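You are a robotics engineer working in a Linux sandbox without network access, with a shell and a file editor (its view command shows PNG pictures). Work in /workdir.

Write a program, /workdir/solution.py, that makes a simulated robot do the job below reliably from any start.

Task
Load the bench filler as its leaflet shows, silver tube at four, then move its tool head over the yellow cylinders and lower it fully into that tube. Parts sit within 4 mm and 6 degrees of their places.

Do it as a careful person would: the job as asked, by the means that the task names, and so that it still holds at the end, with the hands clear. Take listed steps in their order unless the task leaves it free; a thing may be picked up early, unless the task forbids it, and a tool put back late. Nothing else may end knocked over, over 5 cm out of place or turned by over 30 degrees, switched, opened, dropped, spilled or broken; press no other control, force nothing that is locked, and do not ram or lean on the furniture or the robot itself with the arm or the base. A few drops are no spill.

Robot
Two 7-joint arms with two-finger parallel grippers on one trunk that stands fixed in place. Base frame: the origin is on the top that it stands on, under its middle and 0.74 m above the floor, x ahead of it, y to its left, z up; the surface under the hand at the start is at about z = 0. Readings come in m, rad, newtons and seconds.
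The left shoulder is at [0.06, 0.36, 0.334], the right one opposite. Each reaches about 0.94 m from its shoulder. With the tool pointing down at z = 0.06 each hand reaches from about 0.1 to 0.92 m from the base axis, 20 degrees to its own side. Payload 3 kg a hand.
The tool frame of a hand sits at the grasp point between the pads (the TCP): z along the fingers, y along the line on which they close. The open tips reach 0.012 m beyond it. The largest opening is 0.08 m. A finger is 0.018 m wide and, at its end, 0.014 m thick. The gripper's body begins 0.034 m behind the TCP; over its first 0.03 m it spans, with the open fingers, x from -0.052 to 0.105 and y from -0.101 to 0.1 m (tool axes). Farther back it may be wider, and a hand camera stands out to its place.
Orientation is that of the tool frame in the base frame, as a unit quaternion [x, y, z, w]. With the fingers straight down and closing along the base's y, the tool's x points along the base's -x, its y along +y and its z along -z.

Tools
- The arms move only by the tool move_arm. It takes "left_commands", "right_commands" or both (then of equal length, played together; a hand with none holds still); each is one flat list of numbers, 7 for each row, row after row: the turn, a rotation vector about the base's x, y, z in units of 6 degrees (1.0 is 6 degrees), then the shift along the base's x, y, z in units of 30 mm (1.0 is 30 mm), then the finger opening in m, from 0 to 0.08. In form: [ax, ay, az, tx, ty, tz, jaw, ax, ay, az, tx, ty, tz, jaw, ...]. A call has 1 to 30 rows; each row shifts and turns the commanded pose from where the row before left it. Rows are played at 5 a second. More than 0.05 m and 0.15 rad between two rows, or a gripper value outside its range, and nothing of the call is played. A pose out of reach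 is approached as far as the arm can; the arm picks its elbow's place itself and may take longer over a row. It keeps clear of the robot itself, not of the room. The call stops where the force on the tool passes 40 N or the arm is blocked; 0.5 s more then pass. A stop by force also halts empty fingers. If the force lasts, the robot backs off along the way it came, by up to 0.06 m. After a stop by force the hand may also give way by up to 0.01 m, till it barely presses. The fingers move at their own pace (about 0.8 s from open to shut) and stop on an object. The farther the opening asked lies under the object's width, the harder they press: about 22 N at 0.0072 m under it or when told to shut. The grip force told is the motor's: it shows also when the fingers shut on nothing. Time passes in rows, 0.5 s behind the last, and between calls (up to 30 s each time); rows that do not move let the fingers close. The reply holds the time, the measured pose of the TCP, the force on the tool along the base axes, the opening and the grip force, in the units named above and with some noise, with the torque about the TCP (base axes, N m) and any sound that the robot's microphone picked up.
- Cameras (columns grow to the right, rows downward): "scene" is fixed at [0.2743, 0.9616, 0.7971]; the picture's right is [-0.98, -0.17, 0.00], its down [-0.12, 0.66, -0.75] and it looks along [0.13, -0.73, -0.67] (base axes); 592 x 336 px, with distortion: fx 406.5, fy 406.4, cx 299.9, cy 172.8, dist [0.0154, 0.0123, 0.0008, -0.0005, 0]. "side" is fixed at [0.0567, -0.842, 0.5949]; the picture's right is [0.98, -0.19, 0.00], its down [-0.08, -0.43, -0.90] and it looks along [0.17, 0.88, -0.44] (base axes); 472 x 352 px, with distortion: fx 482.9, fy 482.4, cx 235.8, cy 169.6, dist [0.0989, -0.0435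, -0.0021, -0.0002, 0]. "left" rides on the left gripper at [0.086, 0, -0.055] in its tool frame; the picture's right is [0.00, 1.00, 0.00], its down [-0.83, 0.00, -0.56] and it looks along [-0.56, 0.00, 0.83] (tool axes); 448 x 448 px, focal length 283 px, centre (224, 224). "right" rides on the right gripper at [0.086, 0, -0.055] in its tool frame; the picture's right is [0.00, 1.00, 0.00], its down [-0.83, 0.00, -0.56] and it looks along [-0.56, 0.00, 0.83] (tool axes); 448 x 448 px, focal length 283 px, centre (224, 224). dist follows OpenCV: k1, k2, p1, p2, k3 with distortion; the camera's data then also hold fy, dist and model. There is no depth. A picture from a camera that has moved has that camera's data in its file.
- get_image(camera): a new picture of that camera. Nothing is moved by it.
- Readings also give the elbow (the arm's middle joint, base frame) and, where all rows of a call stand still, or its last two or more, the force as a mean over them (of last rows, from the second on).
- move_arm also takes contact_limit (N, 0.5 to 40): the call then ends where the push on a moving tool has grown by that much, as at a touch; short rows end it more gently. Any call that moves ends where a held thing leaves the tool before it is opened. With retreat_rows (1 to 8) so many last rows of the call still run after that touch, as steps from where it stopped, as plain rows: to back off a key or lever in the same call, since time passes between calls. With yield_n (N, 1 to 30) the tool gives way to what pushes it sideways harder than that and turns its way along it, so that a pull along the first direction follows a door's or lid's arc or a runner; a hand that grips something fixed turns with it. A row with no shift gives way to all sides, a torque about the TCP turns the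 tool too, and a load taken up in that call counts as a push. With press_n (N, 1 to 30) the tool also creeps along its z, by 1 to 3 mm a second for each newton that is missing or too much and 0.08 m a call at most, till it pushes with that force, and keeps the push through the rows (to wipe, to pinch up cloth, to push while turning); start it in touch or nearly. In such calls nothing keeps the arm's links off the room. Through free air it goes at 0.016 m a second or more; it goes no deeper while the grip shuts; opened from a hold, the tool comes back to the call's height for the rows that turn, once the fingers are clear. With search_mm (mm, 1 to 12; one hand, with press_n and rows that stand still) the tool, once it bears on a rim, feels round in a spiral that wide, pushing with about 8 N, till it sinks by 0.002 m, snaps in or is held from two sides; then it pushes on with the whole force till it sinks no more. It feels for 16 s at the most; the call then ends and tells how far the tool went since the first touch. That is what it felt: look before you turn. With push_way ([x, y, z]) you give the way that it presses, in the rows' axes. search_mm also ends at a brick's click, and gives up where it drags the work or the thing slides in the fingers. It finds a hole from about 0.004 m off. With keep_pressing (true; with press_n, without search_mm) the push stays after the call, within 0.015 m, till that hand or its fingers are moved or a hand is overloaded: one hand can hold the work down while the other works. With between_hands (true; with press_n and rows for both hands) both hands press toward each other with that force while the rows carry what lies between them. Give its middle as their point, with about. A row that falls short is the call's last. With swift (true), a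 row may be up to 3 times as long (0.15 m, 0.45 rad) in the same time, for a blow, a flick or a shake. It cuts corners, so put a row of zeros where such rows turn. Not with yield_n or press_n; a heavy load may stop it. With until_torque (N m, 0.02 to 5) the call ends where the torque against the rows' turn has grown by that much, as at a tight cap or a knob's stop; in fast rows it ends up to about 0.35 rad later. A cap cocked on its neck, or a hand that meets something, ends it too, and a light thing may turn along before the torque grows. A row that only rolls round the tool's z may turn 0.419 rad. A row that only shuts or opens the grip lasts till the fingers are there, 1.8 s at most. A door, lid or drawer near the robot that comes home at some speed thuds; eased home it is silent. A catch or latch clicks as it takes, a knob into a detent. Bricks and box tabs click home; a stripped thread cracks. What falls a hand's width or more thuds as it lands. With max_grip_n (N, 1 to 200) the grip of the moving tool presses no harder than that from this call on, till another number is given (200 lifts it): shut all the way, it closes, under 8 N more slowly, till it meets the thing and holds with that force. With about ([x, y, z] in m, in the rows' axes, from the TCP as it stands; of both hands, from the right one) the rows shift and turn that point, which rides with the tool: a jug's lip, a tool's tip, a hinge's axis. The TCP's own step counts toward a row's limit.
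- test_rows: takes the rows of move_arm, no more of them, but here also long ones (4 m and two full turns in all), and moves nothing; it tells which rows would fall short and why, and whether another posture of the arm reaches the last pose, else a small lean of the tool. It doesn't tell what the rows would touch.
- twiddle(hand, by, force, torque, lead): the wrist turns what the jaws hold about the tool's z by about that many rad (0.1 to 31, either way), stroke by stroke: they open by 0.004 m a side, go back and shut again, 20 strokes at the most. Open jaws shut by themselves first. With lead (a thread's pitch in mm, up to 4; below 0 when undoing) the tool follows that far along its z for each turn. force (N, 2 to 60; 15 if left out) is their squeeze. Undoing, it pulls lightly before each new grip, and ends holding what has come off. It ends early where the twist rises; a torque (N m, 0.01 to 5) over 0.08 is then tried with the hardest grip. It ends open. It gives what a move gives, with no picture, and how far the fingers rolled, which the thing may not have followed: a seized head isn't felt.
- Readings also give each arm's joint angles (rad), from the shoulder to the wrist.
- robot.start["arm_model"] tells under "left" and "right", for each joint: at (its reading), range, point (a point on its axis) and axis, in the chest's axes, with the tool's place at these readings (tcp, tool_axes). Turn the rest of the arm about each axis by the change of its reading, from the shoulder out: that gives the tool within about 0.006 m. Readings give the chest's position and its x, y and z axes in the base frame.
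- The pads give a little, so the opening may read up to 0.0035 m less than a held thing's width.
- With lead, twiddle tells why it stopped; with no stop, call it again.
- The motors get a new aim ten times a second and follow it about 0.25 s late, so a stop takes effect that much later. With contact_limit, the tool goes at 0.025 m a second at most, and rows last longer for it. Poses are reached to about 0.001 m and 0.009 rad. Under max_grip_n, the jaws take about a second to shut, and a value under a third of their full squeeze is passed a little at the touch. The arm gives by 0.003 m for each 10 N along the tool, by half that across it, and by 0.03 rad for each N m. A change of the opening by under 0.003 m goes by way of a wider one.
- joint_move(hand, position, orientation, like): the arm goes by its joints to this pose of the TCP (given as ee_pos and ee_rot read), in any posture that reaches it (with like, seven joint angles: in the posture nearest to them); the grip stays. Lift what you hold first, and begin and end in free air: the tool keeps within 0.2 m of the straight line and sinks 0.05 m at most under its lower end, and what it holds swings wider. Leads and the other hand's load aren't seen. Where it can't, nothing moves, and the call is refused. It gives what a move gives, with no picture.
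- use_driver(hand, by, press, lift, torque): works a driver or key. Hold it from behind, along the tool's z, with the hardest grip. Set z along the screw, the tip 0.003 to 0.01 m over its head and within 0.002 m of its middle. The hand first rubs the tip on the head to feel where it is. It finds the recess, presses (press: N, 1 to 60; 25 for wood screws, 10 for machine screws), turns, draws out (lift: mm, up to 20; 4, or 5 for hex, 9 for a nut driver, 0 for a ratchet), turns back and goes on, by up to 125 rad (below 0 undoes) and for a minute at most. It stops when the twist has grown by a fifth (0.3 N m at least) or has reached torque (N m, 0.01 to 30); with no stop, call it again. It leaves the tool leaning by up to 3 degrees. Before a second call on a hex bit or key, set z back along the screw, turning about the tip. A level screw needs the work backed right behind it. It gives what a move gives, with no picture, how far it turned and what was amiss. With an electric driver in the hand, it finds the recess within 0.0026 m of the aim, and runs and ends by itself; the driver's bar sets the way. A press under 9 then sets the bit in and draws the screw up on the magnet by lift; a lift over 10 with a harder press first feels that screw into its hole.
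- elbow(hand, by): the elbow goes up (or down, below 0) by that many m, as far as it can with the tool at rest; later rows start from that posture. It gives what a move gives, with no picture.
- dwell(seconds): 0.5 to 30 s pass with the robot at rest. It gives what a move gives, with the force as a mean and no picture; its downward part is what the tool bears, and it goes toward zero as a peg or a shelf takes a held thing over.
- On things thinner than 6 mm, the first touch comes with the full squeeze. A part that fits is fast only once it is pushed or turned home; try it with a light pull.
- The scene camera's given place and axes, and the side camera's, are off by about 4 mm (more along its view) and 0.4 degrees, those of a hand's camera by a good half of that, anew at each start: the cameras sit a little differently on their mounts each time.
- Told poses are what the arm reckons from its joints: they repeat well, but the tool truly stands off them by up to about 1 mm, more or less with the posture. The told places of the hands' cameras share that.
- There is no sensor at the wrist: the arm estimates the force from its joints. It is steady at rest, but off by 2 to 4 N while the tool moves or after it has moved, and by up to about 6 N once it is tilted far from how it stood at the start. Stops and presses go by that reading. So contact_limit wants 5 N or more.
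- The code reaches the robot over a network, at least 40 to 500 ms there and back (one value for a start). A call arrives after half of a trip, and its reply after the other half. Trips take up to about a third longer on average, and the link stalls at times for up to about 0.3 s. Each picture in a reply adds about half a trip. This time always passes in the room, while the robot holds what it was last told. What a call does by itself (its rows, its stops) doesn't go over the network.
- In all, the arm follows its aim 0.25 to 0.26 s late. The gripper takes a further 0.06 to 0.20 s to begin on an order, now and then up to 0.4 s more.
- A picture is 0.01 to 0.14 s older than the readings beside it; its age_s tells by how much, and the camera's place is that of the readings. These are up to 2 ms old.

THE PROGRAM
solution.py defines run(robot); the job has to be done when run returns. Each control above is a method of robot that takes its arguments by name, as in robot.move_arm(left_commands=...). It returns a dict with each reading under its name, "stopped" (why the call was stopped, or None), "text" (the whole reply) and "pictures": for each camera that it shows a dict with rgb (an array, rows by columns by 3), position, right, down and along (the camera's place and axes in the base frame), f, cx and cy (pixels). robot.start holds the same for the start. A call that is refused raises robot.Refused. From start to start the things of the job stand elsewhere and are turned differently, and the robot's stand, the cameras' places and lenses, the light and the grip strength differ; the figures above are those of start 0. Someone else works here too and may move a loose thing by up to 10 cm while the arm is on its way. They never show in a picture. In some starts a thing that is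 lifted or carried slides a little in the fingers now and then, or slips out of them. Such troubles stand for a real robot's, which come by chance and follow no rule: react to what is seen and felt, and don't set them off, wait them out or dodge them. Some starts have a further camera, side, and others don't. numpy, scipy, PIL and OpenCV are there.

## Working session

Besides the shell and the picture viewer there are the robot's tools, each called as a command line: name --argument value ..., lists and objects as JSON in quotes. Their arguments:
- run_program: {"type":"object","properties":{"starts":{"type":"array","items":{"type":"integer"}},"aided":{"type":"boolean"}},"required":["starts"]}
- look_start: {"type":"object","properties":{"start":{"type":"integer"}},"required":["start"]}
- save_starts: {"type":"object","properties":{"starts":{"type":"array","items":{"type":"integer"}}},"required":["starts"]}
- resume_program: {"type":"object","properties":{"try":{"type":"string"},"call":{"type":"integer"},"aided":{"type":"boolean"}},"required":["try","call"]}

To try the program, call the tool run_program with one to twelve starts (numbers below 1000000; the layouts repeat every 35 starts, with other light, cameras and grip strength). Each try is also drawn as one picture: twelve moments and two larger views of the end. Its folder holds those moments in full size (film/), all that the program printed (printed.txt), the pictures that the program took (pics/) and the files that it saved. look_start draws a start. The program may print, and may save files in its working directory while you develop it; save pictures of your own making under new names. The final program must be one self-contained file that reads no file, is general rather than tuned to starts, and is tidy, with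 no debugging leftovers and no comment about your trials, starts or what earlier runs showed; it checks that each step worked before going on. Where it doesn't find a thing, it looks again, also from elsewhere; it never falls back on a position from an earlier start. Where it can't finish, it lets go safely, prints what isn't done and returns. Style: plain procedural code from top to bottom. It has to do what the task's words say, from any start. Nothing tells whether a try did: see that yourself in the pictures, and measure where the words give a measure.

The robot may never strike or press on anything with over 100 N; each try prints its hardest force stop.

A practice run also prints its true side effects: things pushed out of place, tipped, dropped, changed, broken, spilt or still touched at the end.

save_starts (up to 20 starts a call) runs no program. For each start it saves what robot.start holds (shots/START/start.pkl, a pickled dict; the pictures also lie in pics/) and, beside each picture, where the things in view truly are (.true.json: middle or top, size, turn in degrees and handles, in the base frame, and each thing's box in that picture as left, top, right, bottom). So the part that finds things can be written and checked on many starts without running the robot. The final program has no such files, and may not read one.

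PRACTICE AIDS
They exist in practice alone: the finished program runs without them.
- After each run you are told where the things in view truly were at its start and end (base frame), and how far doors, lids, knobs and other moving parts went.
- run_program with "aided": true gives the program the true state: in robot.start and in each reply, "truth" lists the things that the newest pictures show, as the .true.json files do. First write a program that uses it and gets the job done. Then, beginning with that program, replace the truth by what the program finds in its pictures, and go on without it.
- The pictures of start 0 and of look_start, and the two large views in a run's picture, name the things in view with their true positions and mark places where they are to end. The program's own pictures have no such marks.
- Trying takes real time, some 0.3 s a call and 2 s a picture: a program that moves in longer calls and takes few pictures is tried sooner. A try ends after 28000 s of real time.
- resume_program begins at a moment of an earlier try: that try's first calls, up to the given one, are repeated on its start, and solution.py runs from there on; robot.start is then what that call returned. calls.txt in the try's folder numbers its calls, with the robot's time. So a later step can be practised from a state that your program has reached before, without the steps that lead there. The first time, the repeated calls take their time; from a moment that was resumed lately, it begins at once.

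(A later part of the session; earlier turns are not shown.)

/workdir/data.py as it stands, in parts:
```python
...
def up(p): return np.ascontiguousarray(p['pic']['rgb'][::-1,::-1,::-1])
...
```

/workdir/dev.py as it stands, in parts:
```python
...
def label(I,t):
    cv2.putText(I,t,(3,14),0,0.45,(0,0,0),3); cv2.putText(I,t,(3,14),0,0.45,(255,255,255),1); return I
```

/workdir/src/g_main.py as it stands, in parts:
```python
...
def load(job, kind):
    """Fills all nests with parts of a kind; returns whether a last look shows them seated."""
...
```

```bash
cd /workdir && cat src/g_main.py src/dbg.py
```

```text
# ---------------------------------------------------------------- looking round

def look(job, points, reach, yaws, leans, hands=HANDS):
    """A picture of points from the easiest of the given sides that shows them, or None."""
    points = np.atleast_2d(points)
    sight = apply(CAMERA, reach * unit(np.array([0, -0.1, 1])))
    poses = [frame(points.mean(axis=0), pointing(yaw, lean)) @ frame(-sight)
             for yaw in yaws for lean in leans]
    unseen = np.array([hidden((pose @ CAMERA)[:3, 3], points, finger_solids(pose, OPEN)
                              + scenery({**job, "parts": []}, ["tray"])).mean() for pose in poses])
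    for _ in range(3):
        options = []
        for hand in hands:
            index, q, cost = stances(job, hand, poses, obstacles(job, hand) + [layer(0.125)], OPEN)
            cost += 6 * unseen[index] + 0.3 * length(q - joints(job, hand)) + (hand != job["busy"])
            options += [(price, hand, posture) for price, posture in zip(cost, q)]
        if not options:
            break
        _, hand, q = min(options, key=lambda option: option[0])
        if bring(job, hand, q, job["jaw"][hand]):
            set_jaw(job, hand, OPEN)
            log("look", hand, points.mean(axis=0), reach)  #DBG
            return shoot(job, hand)
    log("NO VIEW", points.mean(axis=0), reach, yaws, leans)  #DBG
    return None


def facing(job, yaws):
    """Yaws that are given from the filler's front, as yaws in the base frame."""
    return np.degrees(np.arctan2(job["filler"][1, 0], job["filler"][0, 0])) + np.array(yaws)


def find_filler(job):
    """Finds the filler, then fixes its pose and the cameras' mounts from views all round it."""
    for x, y in itertools.product((0.33, 0.45), (0.25, 0.1, 0.4, -0.05, -0.25)):
        view = look(job, (x, y, 0), 0.55, (0, -20, 20), [-25])
        job["filler"] = view and spot_filler(view)
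        if job["filler"] is not None:
            break
    else:
        return False
    job["filler"] = upright(job["filler"], 0.0)
    sightings = []
    for hand, side in (("left", -1), ("right", 1)):
        for reach, yaws, leans in ((0.25, [0], (-10, -20)), (0.42, (60, 45), [-25]),
                                   (0.26, (90, 80), (-25, -20)), (0.27, (180, 165, 150), (-30, -25))):
            view = look(job, apply(job["filler"], LABELS), reach, facing(job, side * np.array(yaws)),
                        leans, [hand])
            note(tag="cal")  #DBG
            seen = view and spot_filler(view)
            if seen is not None and length(np.concatenate(difference(seen, job["filler"]))) < 0.05:
                sightings.append((view, seen))
    if len(sightings) >= 3:
        job["mount"], job["filler"] = fit_mounts(sightings)
    return len(sightings) >= 3


def look_at_nests(job, kind):
    row = [middle_of(kind, seat(job["filler"], kind, nest)) for nest in NEST_Y]
    return look(job, row, 0.32, facing(job, (0, -10, 10)), (0, -10))


def search_views(job, kind):
    """Pictures of the places where missing parts may be, the likeliest first."""
    patch = block(both(0.06), both(0.06), [0.03])
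    if job["last seen"] is not None:
        spot = job["last seen"] * [1, 1, 0]
        yield look(job, spot + patch, 0.33, facing(job, range(-90, 91, 30)), (0, -10))
        yield look_at_nests(job, kind)
    if kind == "tube":
        slots = [middle_of(kind, slot) for slot in rack_slots(job)]
        yield look(job, slots, 0.28, facing(job, (-90, -75, -60)), (0, 10))
    for yaws, leans in (((0, -30, 30, -60, 60), [-25]), ((-90, 90, -120, 120, 180), (-25, -10))):
        for x, y in ((-0.08, -0.25), (-0.12, -0.02), (0, -0.45), (-0.05, 0.25), (0.15, 0.25),
                     (0.08, 0), (-0.25, -0.3), (-0.3, -0.05), (-0.15, 0.4)):
            yield look(job, apply(job["filler"], patch + (x, y, 0)), 0.42, facing(job, yaws), leans)


def seek(job, kind):
    """Looks round until all parts of a kind are known or no view is left."""
    for view in search_views(job, kind):
        if view:
            note(tag="seek " + kind)  #DBG
            review(job, view, loose(job, kind))
            discover(job, view, kind)
        if len(sure_parts(job, kind)) >= len(NEST_Y):
            break
    job["last seen"] = None


# ---------------------------------------------------------------- loading

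BARE_SPOTS = ((-0.13, -0.2), (-0.02, -0.3), (-0.13, -0.08), (-0.13, -0.32), (-0.02, -0.4),
              (0.22, 0.34))


def is_holding(job, hand, kind):
    return job["jaw"][hand] == 0 and abs(opening(job, hand) - WIDTH[kind]) < 0.0035


def withdraw(job, hand, kind, pose):
    rise(job, hand, pose[2, 3] + LEAST_RISE[kind], pose[2, 3] + RISE[kind])


def take(job, plan):
    """Looks at a part from close by and grips it; returns whether it is in the hand."""
    hand, part = plan["hand"], plan["part"]
    kind, expected = part["kind"], part["pose"]
    if (not bring(job, hand, plan["hover"], PICK_JAW[kind])
            or straight(job, hand, shifted(plan["pose"], UP * LEAST_RISE[kind]))):
        return False
    view = shoot(job, hand)
    note(tag="hover " + kind)  #DBG
    review(job, view, loose(job, kind) if kind == "holder" else [part])
    if kind == "holder":
        discover(job, view, kind)
    if part_at(job, kind, expected) is not part or seated_at(job, part):
        return False
    found = aligned(kind, part["pose"], expected)
    pose = found @ inverse(expected) @ plan["pose"]
    shift, swing = difference(plan["pose"], pose)
    log("  adjust", (1000 * shift).round(1), np.degrees(swing).round(1))  #DBG
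    if (length(shift) > 0.012 or length(swing) > 0.15
            or not is_free(job, hand, pose, PICK_JAW[kind], [part["name"]])):
        return False
    straight(job, hand, shifted(pose, UP * 0.036))
    if straight(job, hand, pose, 0.025, contact_limit=8):
        straight(job, hand, pose, 0.01, contact_limit=8)
    if length(difference(tool(job, hand), pose)[0]) < 0.004:
        set_jaw(job, hand, 0)
    if not is_holding(job, hand, kind):
        log("NOT GRIPPED", opening(job, hand), difference(tool(job, hand), pose)[0])  #DBG
        job["trouble"][hand].append(joints(job, hand))
        forget(job, part)
        return False
    part["grip"] = inverse(tool(job, hand)) @ found
    return True


def measure(job, hand, part, target):
    """Sees how the held part sits in the hand; returns the target as the same picture shows it."""
    kind, view = part["kind"], shoot(job, hand)
    note(tag="held " + kind)  #DBG
    if not is_holding(job, hand, kind):
        return target
    tcp = tool(job, hand)
    pose, share = fit_held(view, kind, tcp @ part["grip"], tcp, scenery(job))
    log("  held share %.2f" % share, "change", *[v.round(1) for v in np.array(difference(tcp @ part["grip"], pose)) * [[1000], [57.3]]], against(kind, pose))  #DBG
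    if share > 0.4:
        part["grip"] = inverse(tcp) @ pose
    held = part_solids({"kind": kind, "pose": tcp @ part["grip"]})
    shape, pose, without = "tray", job["filler"], ["tray"]
    if kind == "tube":
        shape, pose = "sunk holder", target @ frame(-UP * BORE_FLOOR)
        without = [holder["name"] for holder in parts_of(job, "holder")
                   if holder is part_at(job, "holder", pose)]
    if not without or floor_at(job, target[:3, 3]) < NEST_RIM:
        return target
    seen, share = fit(view, shape, pose, [5e-4, 5e-4, 5e-5, 1e-5, 1e-5, 0.001],
                      scenery(job, without) + held, (5, 3, 3), inverse(pose) @ target)
    log("  target share %.2f" % share, (1000 * (seen @ inverse(pose) @ target - target)[:3, 3]).round(1), (seen @ inverse(pose) @ target)[:3, 3])  #DBG
    return seen @ inverse(pose) @ target if share > 0.7 else target


def line_up(job, hand, part, target):
    """Brings the held part square over the target; returns the tool pose that seats it, or None."""
    kind, seen = part["kind"], None
    for _ in range(8):
        if not is_holding(job, hand, kind):
            break
        now, grip = tool(job, hand), part["grip"]
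        goal = aligned(kind, target if seen is None else seen, now @ grip) @ inverse(grip)
        entry = shifted(goal, UP * ENTRY[kind])
        shift, swing = difference(now, entry)
        if length(shift[:2]) < 0.04 and length(swing) < 0.4 and is_free(job, hand, goal, PUT_JAW[kind]):
            if seen is not None:
                if shift[2] < -0.01:
                    straight(job, hand, shifted(entry, -UP * shift[2]), 0.05)
                if is_holding(job, hand, kind):
                    straight(job, hand, entry, 0.07)
                if length(shift) < 0.003 and length(swing) < 0.03 and is_holding(job, hand, kind):
                    return goal
        else:
            options = plan_put(job, hand, part, target)
            if not options:
                break
            log("put plan cost %.2f" % options[0][0], options[0][3].round(2))  #DBG
            if seen is not None:
                withdraw(job, hand, kind, goal)
            if not travel(job, hand, options[0][3], part_balls(kind, part["grip"])):
                continue
        seen = measure(job, hand, part, target)
    return None


def put(job, hand, part, target):
    """Lowers the held part on to the target; returns whether it went all the way down."""
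    kind = part["kind"]
    for attempt in range(4):
        goal = line_up(job, hand, part, target)
        if goal is None:
            break
        log("  before", (1000 * difference(goal, tool(job, hand))[0]).round(1), np.degrees(difference(goal, tool(job, hand))[1]).round(2))  #DBG
        straight(job, hand, shifted(goal, -UP * 0.002), 0.02, contact_limit=6)
        if attempt and is_holding(job, hand, kind) and (tool(job, hand) - goal)[2, 3] > HOME[kind]:
            play(job, hand, still(2), press_n=8, search_mm=4, push_way=[0, 0, -1])
            job["aim"][hand] = tool(job, hand)
        log("  down", (1000 * difference(goal, tool(job, hand))[0]).round(1), force(job, hand))  #DBG
        if not is_holding(job, hand, kind):
            break
        if (tool(job, hand) - goal)[2, 3] < HOME[kind]:
            return True
        rise(job, hand, goal[2, 3] + ENTRY[kind])
    return False


def has_room(job, part, target):
    others = [solid for other in loose(job, part["kind"]) if other is not part
              for solid in part_solids(other)]
    body = part_balls(part["kind"], target)
    return all(np.all(distance(solid, body[:, :3] + UP * up) > body[:, 3])
               for solid in others for up in (0, 0.05))


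def spare_places(job, part):
    """Free places where a part can be set down, to be gripped anew."""
    spots = sorted([job["filler"] @ frame((x, y, 0)) for x, y in BARE_SPOTS],
                   key=lambda spot: length((spot - part["pose"])[:3, 3]))
    places = [spot @ frame(rot=turn(2, heading))
              for spot in spots for heading in ((0, 0.8) if part["kind"] == "holder" else [0])]
    places += [spot @ frame(rot=turn(2, heading)) @ LYING[part["kind"]]
               for spot in spots[:3] for heading in np.radians(range(0, 360, 60))]
    return [place for place in places if has_room(job, part, place)]


def carry(job, plan):
    """Takes a part to its target, or else to a spare place, and looks at what came of it."""
    hand, part, kind = plan["hand"], plan["part"], plan["part"]["kind"]
    log("CARRY", kind, part["name"], hand, "cost %.2f" % plan["cost"], plan["pose"][:3, 3], plan["pose"][:3, 2].round(2), "to", plan["target"][:3, 3], plan["hover"].round(2))  #DBG
    if not take(job, plan):
        set_jaw(job, hand, PICK_JAW[kind])
        withdraw(job, hand, kind, plan["pose"])
        return
    forget(job, part)
    withdraw(job, hand, kind, plan["pose"])
    for q in plan_bypass(job, hand, part, plan["target"]):
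        if not is_holding(job, hand, kind) or not swing_to(job, hand, q):
            break
    for target in [plan["target"]] + spare_places(job, part):
        if put(job, hand, part, target):
            part["pose"] = target
            part["state"] = "lying" if tilt(target) > 1 else "standing"
            job["parts"].append(part)
            job["last seen"], job["disproved"] = None, []
            break
        if not is_holding(job, hand, kind):
            log("LOST", kind, tool(job, hand)[:3, 3], opening(job, hand))  #DBG
            job["last seen"] = tool(job, hand)[:3, 3]
            break
    else:
        straight(job, hand, shifted(tool(job, hand), -UP * tool(job, hand)[2, 3]), 0.02, contact_limit=6)
    set_jaw(job, hand, PUT_JAW[kind])
    withdraw(job, hand, kind, target @ frame(UP * GRIP_HEIGHT[kind]))
    view = shoot(job, hand)
    note(tag="left " + kind)  #DBG
    review(job, view, [other for other in job["parts"] if other is part])
    if len(parts_of(job, kind)) < len(NEST_Y):
        discover(job, view, kind)


def push(job, plan):
    """Pushes a part a short way with the shut fingers; it then has to be found anew."""
    hand, pose, part = plan["hand"], plan["pose"], plan["part"]
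    log("PUSH", part["kind"], hand, "cost %.2f" % plan["cost"], pose[:3, 3], pose[:3, 2].round(2), plan["way"], plan["hover"].round(2))  #DBG
    if not bring(job, hand, plan["hover"], 0):
        return
    for goal in (pose, shifted(pose, plan["way"])):
        straight(job, hand, goal, 0.02, contact_limit=8)
        if length(difference(tool(job, hand), goal)[0]) > 0.005:
            job["trouble"][hand].append(joints(job, hand))
            break
    straight(job, hand, shifted(pose, UP * (tool(job, hand) - pose)[2, 3]), 0.05)
    rise(job, hand, pose[2, 3] + 0.06)
    part["pose"] = shifted(part["pose"], plan["way"])
    forget(job, part)


def plan_regrip(job, part):
    """The easiest way to set a part down where it can be gripped for its nest, or None."""
    kind, plans = part["kind"], []
    nests = sorted(set(unfilled(job, kind)) & set(nests_for(part)))
    if nests and plan_pick(job, part, part["pose"]):
        for place in spare_places(job, part):
            plan = plan_pick(job, part, place)
            then = plan and plan_pick(job, {**part, "pose": place}, seat(job["filler"], kind, nests[-1]))
            if then:
                plans.append({**plan, "cost": (plan["cost"] + then["cost"]) / 2})
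            if plans and cheapest(plans)["cost"] < 2 + len(plans) / 2:
                break
    return cheapest(plans)


def plan_seating(job, parts):
    """The easiest way to take one of the parts to a nest, the farthest free one if it can be."""
    kind, plans = parts[0]["kind"], []
    for nest, part in itertools.product(unfilled(job, kind)[::1 if kind == "holder" else -1], parts):
        target = seat(job["filler"], kind, nest)
        if nest in nests_for(part) and has_room(job, part, target):
            plans += filter(None, [plan_pick(job, part, target)])
        if plans and cheapest(plans)["cost"] < 2 + len(plans):
            break
    return cheapest(plans)


def moves(job, kind):
    """Plans in the order of their urgency: first for parts astray or in the way on the filler."""
    def urgency(part):
        return part["state"] == "seated", -floor_at(job, middle_of(kind, part["pose"]))

    near = (job["filler"] if kind == "holder" else rack_slots(job)[0])[:3, 3]
    parts = sorted(loose(job, kind), key=lambda part: (urgency(part), length(part["pose"][:3, 3] - near)))
    for _, group in itertools.groupby(parts, urgency):
        group = list(group)
        yield plan_seating(job, group)
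        for part in group:
            yield plan_regrip(job, part)
            yield plan_push(job, part)


def next_move(job, kind):
    """The first easy plan, else the least hard one, else None."""
    hard = []
    for plan in filter(None, moves(job, kind)):
        if plan["cost"] < HARD:
            return plan
        hard.append(plan)
    if not hard:
        job["dead ends"] += [middle_of(kind, part["pose"]) for part in loose(job, kind)]
    return cheapest(hard or filter(None, [plan_push(job, part) for part in loose(job, kind)]))


def load(job, kind):
    """Fills all nests with parts of a kind; returns whether a last look shows them seated."""
    stuck = 0
    for _ in range(30):
        if not unfilled(job, kind):
            view = look_at_nests(job, kind)
            note(tag="row " + kind)  #DBG
            if view:
                review(job, view, parts_of(job, kind))
            if not unfilled(job, kind):
                return True
        if stuck or len(parts_of(job, kind)) < len(NEST_Y):
            seek(job, kind)
        plan = next_move(job, kind)
        if plan and "way" in plan:
            push(job, plan)
        elif plan:
            carry(job, plan)
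        stuck = 0 if plan else stuck + 1
        if stuck == 2:
            job["disproved"] = []
        if stuck > 2:
            break
    return False


def load_holders(job):
    return load(job, "holder")


def load_tubes(job):
    return load(job, "tube")


# ---------------------------------------------------------------- working the head

def look_at_head(job):
    """Updates the carriage's place and the head's depth; returns whether the head was seen."""
    for y, reach, yaws in ((job["carriage"], 0.24, (0, -10, 10)), (job["carriage"], 0.3, (-25, 25)),
                           (0.15, 0.33, (0, -20, 20)), (-0.05, 0.33, (0, -20, 20))):
        view = look(job, apply(job["filler"], (HANDLE_X, y, HANDLE_TOP + 0.002 - job["lowered"])),
                    reach, facing(job, yaws), (15, 25))
        note(tag="head")  #DBG
        if view and spot_head(job, view):
            return True
    return False


def slide_carriage(job):
    """Slides the carriage by its knob over the silver tube; returns whether it is seen there."""
    for _ in range(4):
        if not look_at_head(job):
            break
        way = job["filler"][:3, 1] * (NEST_Y[SILVER_NEST] - job["carriage"])
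        if length(way) < 0.0025:
            return True
        if job["lowered"] > 0.015:
            break
        poses = [job["filler"] @ frame((KNOB_X, job["carriage"], KNOB_Z), pointing(yaw))
                 for yaw in (0, 180)]
        options = [(cost, hand, pose, hover) for arm in HANDS
                   for cost, hand, pose, hover in plan_hovers(job, arm, poses, 0.06, 0.05, 0.05, ["knob"])
                   if follow(job, hand, hover, [shifted(pose, way * s / 8) for s in range(9)])
                   is not None]
        if not options:
            break
        _, hand, pose, hover = min(options, key=lambda option: option[0])
        if bring(job, hand, hover, 0.06) and not straight(job, hand, pose, 0.025, contact_limit=10):
            set_jaw(job, hand, 0)
            log("knob", opening(job, hand), force(job, hand))  #DBG
            if abs(opening(job, hand) - 2 * KNOB_RADIUS) < 0.006:
                straight(job, hand, shifted(pose, way), 0.08)
                job["carriage"] += (tool(job, hand) - pose)[:3, 3] @ job["filler"][:3, 1]
                log("slid", job["carriage"], force(job, hand))  #DBG
            set_jaw(job, hand, 0.06)
        rise(job, hand, pose[2, 3] + 0.06)
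    return False


def lower_head(job):
    """Presses the head down by its handle; returns whether it is felt and seen at its stop."""
    for _ in range(3):
        top = (HANDLE_X - 0.015, job["carriage"], HANDLE_TOP - job["lowered"])
        poses = [job["filler"] @ frame(top, pointing(yaw, lean)) @ frame((0, 0, -0.014))
                 for yaw in SPINS for lean in (-35, -25, -15, 0, 15, 25, 35)]
        options = [option for hand in HANDS
                   for option in plan_hovers(job, hand, poses, 0, 0.03, 0.03, ["handle"])]
        if not options:
            break
        _, hand, pose, hover = min(options, key=lambda option: option[0])
        if not bring(job, hand, hover, 0):
            continue
        bottom = shifted(pose, -UP * (HEAD_STROKE - job["lowered"]))
        felt = (straight(job, hand, shifted(bottom, UP * 0.005), 0.02, contact_limit=15)
                or straight(job, hand, shifted(bottom, -UP * 0.012), 0.003, contact_limit=12))
        log("pressed", (1000 * difference(bottom, tool(job, hand))[0]).round(1), force(job, hand))  #DBG
        job["lowered"] = min(HEAD_STROKE, HEAD_STROKE + (bottom - tool(job, hand))[2, 3])
        rise(job, hand, pose[2, 3] + 0.03)
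        if look_at_head(job) and felt and job["lowered"] > HEAD_STROKE - 0.003:
            return True
    return False


# ---------------------------------------------------------------- the job

STEPS = (("finding the filler", find_filler),
         ("setting the yellow holders into the nests", load_holders),
         ("setting the tubes into the holders", load_tubes),
         ("sliding the head to four", slide_carriage),
         ("lowering the head into the silver tube", lower_head))


def run(robot):
    start = robot.start
    job = {"robot": robot, "now": start, "random": np.random.default_rng(0),
           "shoulder": {hand: np.add(start["arm_model"][hand]["point"][0], start["chest position"])
                        for hand in HANDS},
           "range": np.array(start["arm_model"]["left"]["range"]),
           "jaw": dict.fromkeys(HANDS, OPEN), "mount": dict.fromkeys(HANDS, np.eye(4)),
           "trouble": {hand: [] for hand in HANDS}, "busy": "left",
           "filler": None, "carriage": CARRIAGE_HOME, "lowered": 0.0,
           "parts": [], "names": itertools.count(), "last seen": None, "disproved": [],
           "dead ends": []}
    job["aim"] = {hand: tool(job, hand) for hand in HANDS}
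    for hand in HANDS:
        rise(job, hand, KNOB_TOP + 0.08)
    for done, (_, step) in enumerate(STEPS):
        log("STEP", _)  #DBG
        if not step(job):
            print("Not done:", "; ".join(name for name, _ in STEPS[done:]))
            break
    else:
        print("Done: the filler is loaded and its head is down in the silver tube.")
    for hand in HANDS:
        park(job, hand)
        set_jaw(job, hand, OPEN)


# ---- development wrapper
import pickle, time, traceback
np.set_printoptions(precision=4, suppress=True, linewidth=200)
_LOG = []
_PICS = []
_STATE = {"n": 0, "clock": 0}
def log(*a):
    _LOG.append("[%d %.0f p%d] " % (_STATE["n"], _STATE["clock"], len(_PICS) - 1) + " ".join(str(x) for x in a))
def note(**kw):
    _PICS[-1].setdefault("notes", []).append(kw)
def against(kind, pose):
    T = _PICS[-1].get("truth")
    if not T: return "at %s tilt %.0f" % (middle_of(kind, pose), np.degrees(tilt(pose)))
    T = [t for t in (T["things"] if isinstance(T, dict) else T) if ("tube" if kind == "tube" else "yellow cyl") in t["name"]]
    if not T: return "NO TRUTH"
    c = middle_of(kind, pose); t = min(T, key=lambda t: length(c - t["centre"]))
    ye = (np.degrees(np.arctan2(pose[1, 0], pose[0, 0])) - t["yaw"] + 45) % 90 - 45 if kind == "holder" and t["tilt"] < 20 else 0
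    return "true %s err %s tilt %.1f/%s yaw %.1f" % (t["centre"], (1000 * (c - t["centre"])).round(1), np.degrees(tilt(pose)), t["tilt"], ye)
class _Proxy:
    def __init__(self, robot):
        self._r = robot; self.start = robot.start; self.Refused = robot.Refused; self.last = robot.start
    def __getattr__(self, name):
        def f(**kw):
            try:
                r = getattr(self._r, name)(**kw)
            except self.Refused as e:
                log("REFUSED", name, e); raise
            _STATE["n"] += 1
            if "clock" in r:
                self.last = r; _STATE["clock"] = r["clock"]
                extra = [l for l in r["text"].split("\n") if not l.startswith(("clock", "left_", "right_", "chest", "head pan", "stops so far", "left joints", "right joints"))]
                if extra or r["stopped"]: log("TEXT", name, r["stopped"], extra)
            for c, p in r["pictures"].items():
                _PICS.append(dict(cam=c, pic=p, truth=r.get("truth"), n=_STATE["n"], now={k: v for k, v in self.last.items() if k not in ("pictures", "text", "truth")}))
            return r
        return f
_run = run
def run(robot):
    t = time.process_time()
    try:
        _run(_Proxy(robot))
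    except Exception:
        log(traceback.format_exc()); print(traceback.format_exc()[-600:])
    log("cpu %.0f" % (time.process_time() - t))
    open("log.txt", "w").write("\n".join(_LOG) + "\n")
    pickle.dump(_PICS, open("P.pkl", "wb"))
```

```bash
cd /workdir && cat ed.py dev.py data.py && cat ev.sh tr.py st.py && ls runs | tail -30 && ls runs/022_start18
```

```text
class Ed:
    def __init__(s,name): s.f=f'src/{name}.py' if '.' not in name else name; s.s=open(s.f).read()
    def __enter__(s): return s
    def __exit__(s,t,*a):
        if t is None: open(s.f,'w').write(s.s)
    def sub(s,a,b,new):
        i=s.s.index(a); j=s.s.index(b,i) if b else len(s.s); s.s=s.s[:i]+new+s.s[j:]
    def rep(s,a,b):
        assert s.s.count(a)==1,(s.s.count(a),a); s.s=s.s.replace(a,b)
import sys,types,time,numpy as np,cv2
from data import *
np.set_printoptions(precision=4,suppress=True,linewidth=200)
def build(names=('a_head','b_kin','c_move','d_plan','e_see','f_find','g_main')):
    m=types.ModuleType('S'); m.log=lambda *a:(print(*a) if m.VERBOSE else None); m.VERBOSE=False; m.note=lambda **k:None; m.against=lambda *a:''
    for n in names: exec(compile(open(f'src/{n}.py').read(),f'src/{n}.py','exec'),m.__dict__)
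    return m
S=build()
class R:
    def __init__(s,p): s.p=p
    def dwell(s,seconds): return s.p['now']
    def get_image(s,camera): return {'pictures':{camera:s.p['pic']}}
def mkjob():
    return dict(mount={h:np.eye(4) for h in S.HANDS},shoulder={'left':np.array([.06,.36,.334]),'right':np.array([.06,-.36,.334])},carriage=0.255,lowered=0,parts=[],filler=None,disproved=[],names=__import__('itertools').count())
def view(job,p):
    job['robot']=R(p); job['now']=p['now']; return S.shoot(job,p['cam'])
def draw(p,v,items,scale=1,crop=None):
    I=cv2.resize(np.ascontiguousarray(p['pic']['rgb'][...,::-1]),None,fx=scale,fy=scale,interpolation=cv2.INTER_CUBIC); c=None
    for shape,pose,solids,col in items:
        for ch,pieces in S.SHAPES[shape].items():
            pts,n=S.outline(v,pose,pieces,solids,np.zeros((0,2))); px=(S.project(v,S.apply(pose,pts))+0.5)*scale-0.5
            if c is None: c=(S.project(v,S.apply(pose,np.vstack(pieces)))+0.5)*scale; c=(c.min(0)+c.max(0))/2
            for u in px: cv2.circle(I,tuple(np.round(u).astype(int)),0,col,-1)
    if crop: I=cv2.getRectSubPix(I,crop,tuple(np.round(c)+0.5))
    return np.ascontiguousarray(I[::-1,::-1])
def calib(P,job=None):
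    job=job or mkjob()
    V=[view(job,p) for p in P if p['tag']=='cal']; job['mount'],job['filler']=S.fit_mounts([(v,f) for v in V for f in [S.spot_filler(v)] if f is not None])
    return job
def tpose(t):
    return S.frame([*t['centre'][:2],t['foot_top_z'][0]],S.turn(2,np.radians(t['yaw'])))
def kind_of(t): return 'tube' if 'tube' in t['name'] else 'holder' if 'yellow cyl' in t['name'] else None
def closest(job,p,kind):
    return min([t for t in things(p) if kind_of(t)==kind],key=lambda t:S.length(t['centre']-S.tool(job,p['cam'])[:3,3]+[0,0,.04]))
def tsolids(job,p,but=None):
    sol=list(S.filler_solids(job).values())+S.room_solids(job)
    for t in things(p):
        if kind_of(t) and t is not but and t['tilt']<20: sol+=S.part_solids(dict(kind=kind_of(t),pose=tpose(t)))
    return sol
def drawm(p,v,items,scale=3,crop=(300,300)):
    I=cv2.resize(np.ascontiguousarray(p['pic']['rgb'][...,::-1]),None,fx=scale,fy=scale,interpolation=cv2.INTER_CUBIC); c=None
    for shape,pose,solids in items:
        px=np.zeros((0,2))
        for ch,pieces in S.SHAPES[shape].items():
            pts,n=S.outline(v,pose,pieces,solids,px); px=S.project(v,S.apply(pose,pts)); pieces=list(S.SHAPES[shape].values())[-1]
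            if c is None: c=(S.project(v,S.apply(pose,np.vstack(pieces)))+0.5)*scale; c=(c.min(0)+c.max(0))/2
            if not len(pts): continue
            sharp=ch in('yellow','red'); off,con=S.edges(v['colour' if sharp else ch],px,n,3)
            pol=(S.sample(v[ch],px-3*n)>S.HUE)&(S.sample(v[ch],px+3*n)<S.HUE+0.05) if sharp else con>-1
            for u,o,k,g in zip(px,off,con,pol):
                col=(255,0,255) if not g else (255,0,0) if k<0.06 else (0,255,0) if abs(o)<1.2 else (0,0,255)
                cv2.circle(I,tuple(np.round((u+0.5)*scale-0.5).astype(int)),1,col,-1)
    if crop: I=cv2.getRectSubPix(I,crop,tuple(np.round(c)+0.5))
    return np.ascontiguousarray(I[::-1,::-1])
def label(I,t):
    cv2.putText(I,t,(3,14),0,0.45,(0,0,0),3); cv2.putText(I,t,(3,14),0,0.45,(255,255,255),1); return I
import pickle,glob,numpy as np,cv2
from mont import mont
RUNS={int(d.split('start')[1]):d for d in sorted(glob.glob('runs/01[23]_start*'))}
def load(s):
    P=pickle.load(open((RUNS[s] if isinstance(s,int) else s)+'/P.pkl','rb'))
    for i,p in enumerate(P): p['tag']=p.get('notes',[{}])[0].get('tag',''); p['i']=i
    return P
def up(p): return np.ascontiguousarray(p['pic']['rgb'][::-1,::-1,::-1])
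def things(p): return p['truth']['things'] if isinstance(p['truth'],dict) else p['truth']
#!/bin/bash
# usage: ev.sh RUN : events per start
for d in $(ls -d runs/$1_start* | sort -t t -k3 -n); do echo "== $d"; grep -h 'DROP\|LOST\|NOT \|PUSH\|no route\|Trace\|thud\|blocked\|passed\|put plan cost [3-9]' $d/log.txt | cut -c1-${2:-95} | head -${3:-14}; done
# tube story of a run: events and true tube moves
import sys,re,glob
from data import *
for d in sorted(sum([glob.glob(f'runs/{a}') for a in sys.argv[1].split(',')],[])):
    P=load(d); ev=[]; last={}; kind=sys.argv[2] if len(sys.argv)>2 else 'tube'
    seen=[]
    for p in P:
        for t in things(p) if p['truth'] else []:
            if ('tube' if kind=='tube' else 'yellow cyl') in t['name'] and (t['tilt']>4 or t['centre'][2]<0.06 and kind=='tube'):
                c=np.array(t['centre'])
                if not any(np.abs(c-s).max()<0.012 for s in seen): seen.append(c); ev.append((p['n']+.5,f"p{p['i']} at {(100*c).round().astype(int).tolist()} t{t['tilt']}".replace(', ',',')))
    for l in open(d+'/log.txt'):
        m=re.match(r'\[(\d+) (\d+) p-?\d+\] +(DROP|PUSH|NOT GRIPPED|no route|LOST|CARRY '+kind+'|TEXT.*passed|TEXT.*blocked|NO LANE|RISE CUT|Trace)(.*)',l)
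        if not m: continue
        k,r=m[3],m[4]; f=[float(x) for x in re.findall(r'-?\d+\.\d*',r)]; cm=lambda v:str([round(100*x) for x in v]).replace(', ',',')
        s={'DROP':lambda:'\n DROP'+cm([f[0]+f[3],f[1]+f[4]]),'PUSH':lambda:f'PUSH{r.split()[1][0]}{f[0]:.0f}'+cm(f[1:3])+cm(f[7:9]),'CARRY '+kind:lambda:f'CARRY{r.split()[1][0]}{f[0]:.0f}'+cm(f[1:4])+'>'+cm(f[7:10])}.get(k,lambda:k[:12].replace('TEXT','FORCE')+'@'+m[1])()
        ev.append((int(m[1]),s))
    out=[]
    for _,s in sorted(ev,key=lambda e:e[0]):
        if s not in out[-3:]: out.append(s)
    print('==',d,'; '.join(out))
import sys,glob,re
tot={}
for d in sorted(glob.glob('runs/'+sys.argv[1])):
    try: L=open(d+'/log.txt').read().split('\n')
    except: continue
    c={'holder':[0,0],'tube':[0,0]}
    for l in L:
        m=re.match(r'\[(\d+) (\d+) p-?\d+\] +(\w+) (\w+)',l)
        if not m: continue
        if m[3]=='CARRY': c[m[4]][0]+=1
        if m[3]=='LOST': c[m[4]][1]+=1
    try: p=open(d+'/printed.txt').read()[:20].strip()
    except: p=''
    print(d[5:],c['holder'],c['tube'],p.replace('\n',' '))
017_start5
018_start10
018_start2
018_start4
018_start5
018_start6
018_start7
018_start8
018_start9
019_start0
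019_start1
019_start3
019_start6
020_start11
020_start12
020_start14
020_start6
021_start1
021_start11
021_start3
022_start15
022_start16
022_start17
022_start18
022_start19
022_start2
022_start20
022_start21
022_start22
022_start5
P.pkl
calls.txt
film
film.png
log.txt
pics
printed.txt
solution.py
```

```bash
cd /workdir && grep -n "p5[1-6]\]" runs/022_start18/log.txt | cut -c1-220 | head -40; echo; grep -n "p3[2-6]\]" runs/022_start17/log.txt | cut -c1-220 | head -40
```

```text
311:[268 485 p51]   locate tube seated 0.71 true [0.297, 0.67, 0.063] err [-0.4  0.5 -0.2] tilt 0.1/0 yaw 0.0
312:[268 485 p51]   locate tube seated 0.98 true [0.239, 0.67, 0.063] err [-0.4  0.2 -0.2] tilt 0.1/0 yaw 0.0
313:[268 485 p51]   locate tube seated 0.87 true [0.413, 0.67, 0.063] err [-0.6  0.3 -0.2] tilt 0.1/0 yaw 0.0
314:[268 485 p51]   locate tube free 0.69 true [0.366, 0.84, 0.013] err [ 0.9 -0.1 -4.6] tilt 83.6/90 yaw 0.0
315:[268 485 p51]   locate tube free 0.70 true [0.366, 0.84, 0.013] err [ 0.2 -1.3 -3.1] tilt 83.6/90 yaw 0.0
316:[268 485 p51]   locate tube lying 0.41 true [0.471, 0.67, 0.063] err [ 53.5 116.9 -50. ] tilt 90.0/0 yaw 0.0
317:[268 485 p51]   locate tube lying 0.33 true [0.239, 0.67, 0.063] err [-228.3  110.4  -50. ] tilt 90.0/0 yaw 0.0
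318:[268 485 p51]   shine [(0.65, 0.7, False)]
319:[268 485 p51] CARRY tube 21 left cost 1.33 [0.3695 0.8828 0.0189] [-0.04 -0.4  -0.92] to [0.3592 0.1443 0.0277] [-1.12  0.66  0.04  1.63  0.13  1.24 -2.78]
320:[270 498 p51]  jm left [0.3694 0.8826 0.1189] qerr 0.005
321:[273 501 p52]   locate tube lying 0.54 true [0.366, 0.84, 0.013] err [0.6 4.5 0. ] tilt 90.0/90 yaw 0.0
322:[273 501 p52]   adjust [ 1.3  6.5 -1.9] [-6.4  0.6 -1.2]
323:[276 508 p52]   forget tube 21 [0.3666 0.8445 0.013 ]
324:[277 510 p52] put plan cost 1.11 [ 0.77  0.22  0.1   2.16 -0.4   1.76 -0.3 ]
325:[278 512 p52]  jm left [0.3644 0.907  0.1718] qerr 0.005
326:[279 513 p52]  jm left [0.4248 0.8398 0.1905] qerr 0.008
327:[280 515 p52]  jm left [0.471  0.7658 0.2089] qerr 0.005
328:[281 516 p52]  jm left [0.5018 0.6885 0.2256] qerr 0.018
329:[282 517 p52]  jm left [0.5186 0.6096 0.2408] qerr 0.054
330:[283 518 p52]  jm left [0.5214 0.5331 0.2522] qerr 0.066
331:[284 520 p52]  jm left [0.5115 0.4611 0.2614] qerr 0.146
332:[285 521 p52]  jm left [0.4904 0.396  0.2665] qerr 0.012
333:[286 522 p52]  jm left [0.4599 0.3369 0.2668] qerr 0.010
334:[287 524 p52]  jm left [0.4293 0.2361 0.2441] qerr 0.068
335:[288 526 p52]  jm left [0.3992 0.187  0.2358] qerr 0.109
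336:[289 527 p52]  jm left [0.3598 0.1401 0.2301] qerr 0.023
337:[291 528 p53]   held share 0.00 change [0. 0. 0.] [0. 0. 0.] true [0.352, 0.17, 0.191] err [  6.8 -25.3  -5.5] tilt 0.1/45 yaw 0.0
338:[291 528 p53]   target share 0.00 [-0.  0.  0.] [0.3592 0.1443 0.0277]
339:[295 532 p54]   held share 0.00 change [0. 0. 0.] [0. 0. 0.] true [0.352, 0.17, 0.158] err [  7.4 -25.9  -4.9] tilt 0.1/45 yaw 0.0
340:[295 532 p54]   target share 0.00 [-0.  0.  0.] [0.3592 0.1443 0.0277]
341:[296 533 p54]   before [ 0.3 -0.1 67.8] [-0.02  0.07  0.  ]
342:[297 538 p54]   down [-0.2  0.3 -2.3] [ 0.3 -3.6  0.5]
343:[301 542 p55]   forget tube 21 [0.3592 0.1442 0.0852]
344:[301 542 p55]   locate tube free 0.64 true [0.349, 0.18, 0.099] err [ 0.1  0.9 -5.4] tilt 92.8/90 yaw 0.0
345:[301 542 p55]   locate tube standing 0.41 true [0.349, 0.18, 0.099] err [-12.5  32.9 -19.5] tilt 0.0/90 yaw 0.0
346:[301 542 p55]   locate tube lying 0.58 true [0.349, 0.18, 0.099] err [-24.3  24.1 -64. ] tilt 90.0/90 yaw 0.0
347:[301 542 p55]   shine [(0.59, 0.64, False)]
348:[301 542 p55] CARRY tube 8 left cost 1.07 [0.4124 0.6703 0.1073] [-0.24 -0.24 -0.94] to [0.3593 0.2963 0.0279] [-0.07  0.16 -0.68  2.2   0.12  1.16 -0.04]
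349:[303 555 p55]  jm left [0.4574 0.4778 0.2625] qerr 0.050
350:[304 556 p55]  jm left [0.5347 0.6193 0.2332] qerr 0.018

179:[203 300 p32]   locate tube seated 0.90 true [0.355, 0.62, 0.063] err [ 0.3  0.3 -0.7] tilt 0.1/0 yaw 0.0
180:[203 300 p32]   adjust [-0.3  1.   0. ] [-0. -0.  0.]
181:[206 304 p32]   forget tube 8 [0.3553 0.6203 0.0623]
182:[207 306 p32] lane 16 tries 0 cost 12.9
183:[208 309 p32]  jm left [0.3554 0.6693 0.1485] qerr 0.034
184:[209 310 p32]  jm left [0.3554 0.6692 0.1275] qerr 0.026
185:[210 312 p32]  jm left [0.4141 0.6691 0.1275] qerr 0.010
186:[211 313 p32]  jm left [0.4727 0.669  0.1275] qerr 0.022
187:[212 314 p32]  jm left [0.5314 0.6689 0.1275] qerr 0.044
188:[213 315 p32]  jm left [0.5312 0.5939 0.1275] qerr 0.030
189:[214 316 p32]  jm left [0.531  0.5189 0.1276] qerr 0.031
190:[215 317 p32]  jm left [0.5308 0.444  0.1276] qerr 0.032
191:[216 318 p32]  jm left [0.4808 0.3961 0.1277] qerr 0.018
192:[217 319 p32] TEXT joint_move None ['the left forearm leant on something, up to 22 N']
193:[217 319 p32]  jm left [0.4806 0.3214 0.1277] qerr 0.031
194:[218 320 p32] TEXT joint_move stopped (left hand): the force on the tool passed its limit at 40 N (the readings are from after the stop); the commanded pose is now the measured one ['the left forearm leant on somethi
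195:[218 320 p32]  jm left [0.4804 0.2466 0.1278] qerr 0.037
196:[218 320 p32] put plan cost 0.16 [ 1.   -0.1  -0.3   2.42  0.04  1.16  0.17]
197:[219 322 p32]  jm left [0.4858 0.2488 0.1929] qerr 0.013
198:[220 323 p32]  jm left [0.4819 0.2539 0.258 ] qerr 0.040
199:[221 324 p32]  jm left [0.43   0.1637 0.2438] qerr 0.062
200:[222 325 p32]  jm left [0.36   0.0924 0.2299] qerr 0.118
201:[224 327 p33]   held share 0.45 change [ -4.4   3.4 -19. ] [ 2.   2.4 -1.1] true [0.382, 0.082, 0.191] err [-24.6  11.2 -24.4] tilt 3.2/44 yaw 0.0
202:[224 327 p33]   target share 0.89 [ 0.4  0.3 -0. ] [0.3603 0.0926 0.0282]
203:[228 330 p34]   held share 0.46 change [-2.4  2.1  0.4] [ 1.   1.1 -0.2] true [0.384, 0.083, 0.179] err [-25.4  10.7 -25.2] tilt 1.6/47 yaw 0.0
204:[228 330 p34]   target share 0.91 [ 0.4  0.3 -0. ] [0.3603 0.0925 0.0282]
205:[229 332 p34]   before [-0.1  0.2 68.5] [-0.1  -0.07 -0.  ]
206:[230 334 p34] TEXT move_arm stopped in row 10 (left hand): the force on the tool changed by as much as was asked; the commanded pose now lies on the row's line, as far along as the tool got ["stopped in row 10 (left 
207:[230 334 p34]   down [ 0.   0.4 37. ] [-3.4 -1.1  1.8]
208:[233 336 p35]   held share 0.47 change [-2.9  1.9  0.4] [ 0.9  1.4 -0. ] true [0.384, 0.082, 0.18] err [-25.8  11.9 -26.2] tilt 1.5/49 yaw 0.0
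209:[233 336 p35]   target share 0.90 [ 0.2  0.3 -0. ] [0.3601 0.0925 0.0282]
210:[234 338 p35]   before [-0.2 -0.8 67.8] [ 0.16  0.18 -0.07]
211:[235 341 p35] TEXT move_arm stopped in row 9 (left hand): the force on the tool changed by as much as was asked; the commanded pose now lies on the row's line, as far along as the tool got ["stopped in row 9 (left ha
212:[236 349 p35] TEXT move_arm None ['the left tool went since the first touch: [-0.0201, 0.0098, -0.0475]']
213:[236 349 p35]   down [-21.2   9.8 -10.4] [-3.5 -0.7  2.3]
214:[240 353 p36]   forget tube 8 [0.3599 0.0923 0.0857]
215:[240 353 p36]   locate tube standing 0.44 true [0.363, 0.091, 0.099] err [ 22.7 -11.4 -19.5] tilt 0.0/90 yaw 0.0
216:[240 353 p36]   locate tube lying 0.33 true [0.363, 0.091, 0.099] err [-45.6 145.6 -64. ] tilt 90.0/90 yaw 0.0
217:[240 353 p36]   locate tube lying 0.34 true [0.363, 0.091, 0.099] err [  93.5 -104.3  -86. ] tilt 90.0/90 yaw 0.0
218:[240 353 p36]   locate tube lying 0.34 true [0.363, 0.091, 0.099] err [-45.7  72.7 -64. ] tilt 90.0/90 yaw 0.0
```

```bash
cd /workdir && cat mont.py && cat > t30.py <<'E'
from dev import *
ims=[]
for d,ii in (('runs/022_start18',(52,53,54)),('runs/022_start17',(32,33,34))):
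    P=load(d)
    for i in ii: ims.append(label(up(P[i]),f'{d[-7:]} p{i}'))
cv2.imwrite('v/b.png',np.vstack([np.hstack(ims[:3]),np.hstack(ims[3:])]))
E
python t30.py
```

```text
import sys,cv2,numpy as np
def mont(out,files,cols=2,s=1.0):
    ims=[cv2.imread(f) if isinstance(f,str) else f for f in files]
    ims=[cv2.resize(i,None,fx=s,fy=s,interpolation=cv2.INTER_CUBIC) for i in ims]
    H=max(i.shape[0] for i in ims);W=max(i.shape[1] for i in ims)
    rows=(len(ims)+cols-1)//cols
    M=np.zeros((rows*H,cols*W,3),np.uint8)
    for k,i in enumerate(ims):
        M[k//cols*H:k//cols*H+i.shape[0],k%cols*W:k%cols*W+i.shape[1]]=i
    cv2.imwrite(out,M)
if __name__=='__main__':
    mont(sys.argv[1],sys.argv[4:],int(sys.argv[2]),float(sys.argv[3]))
```

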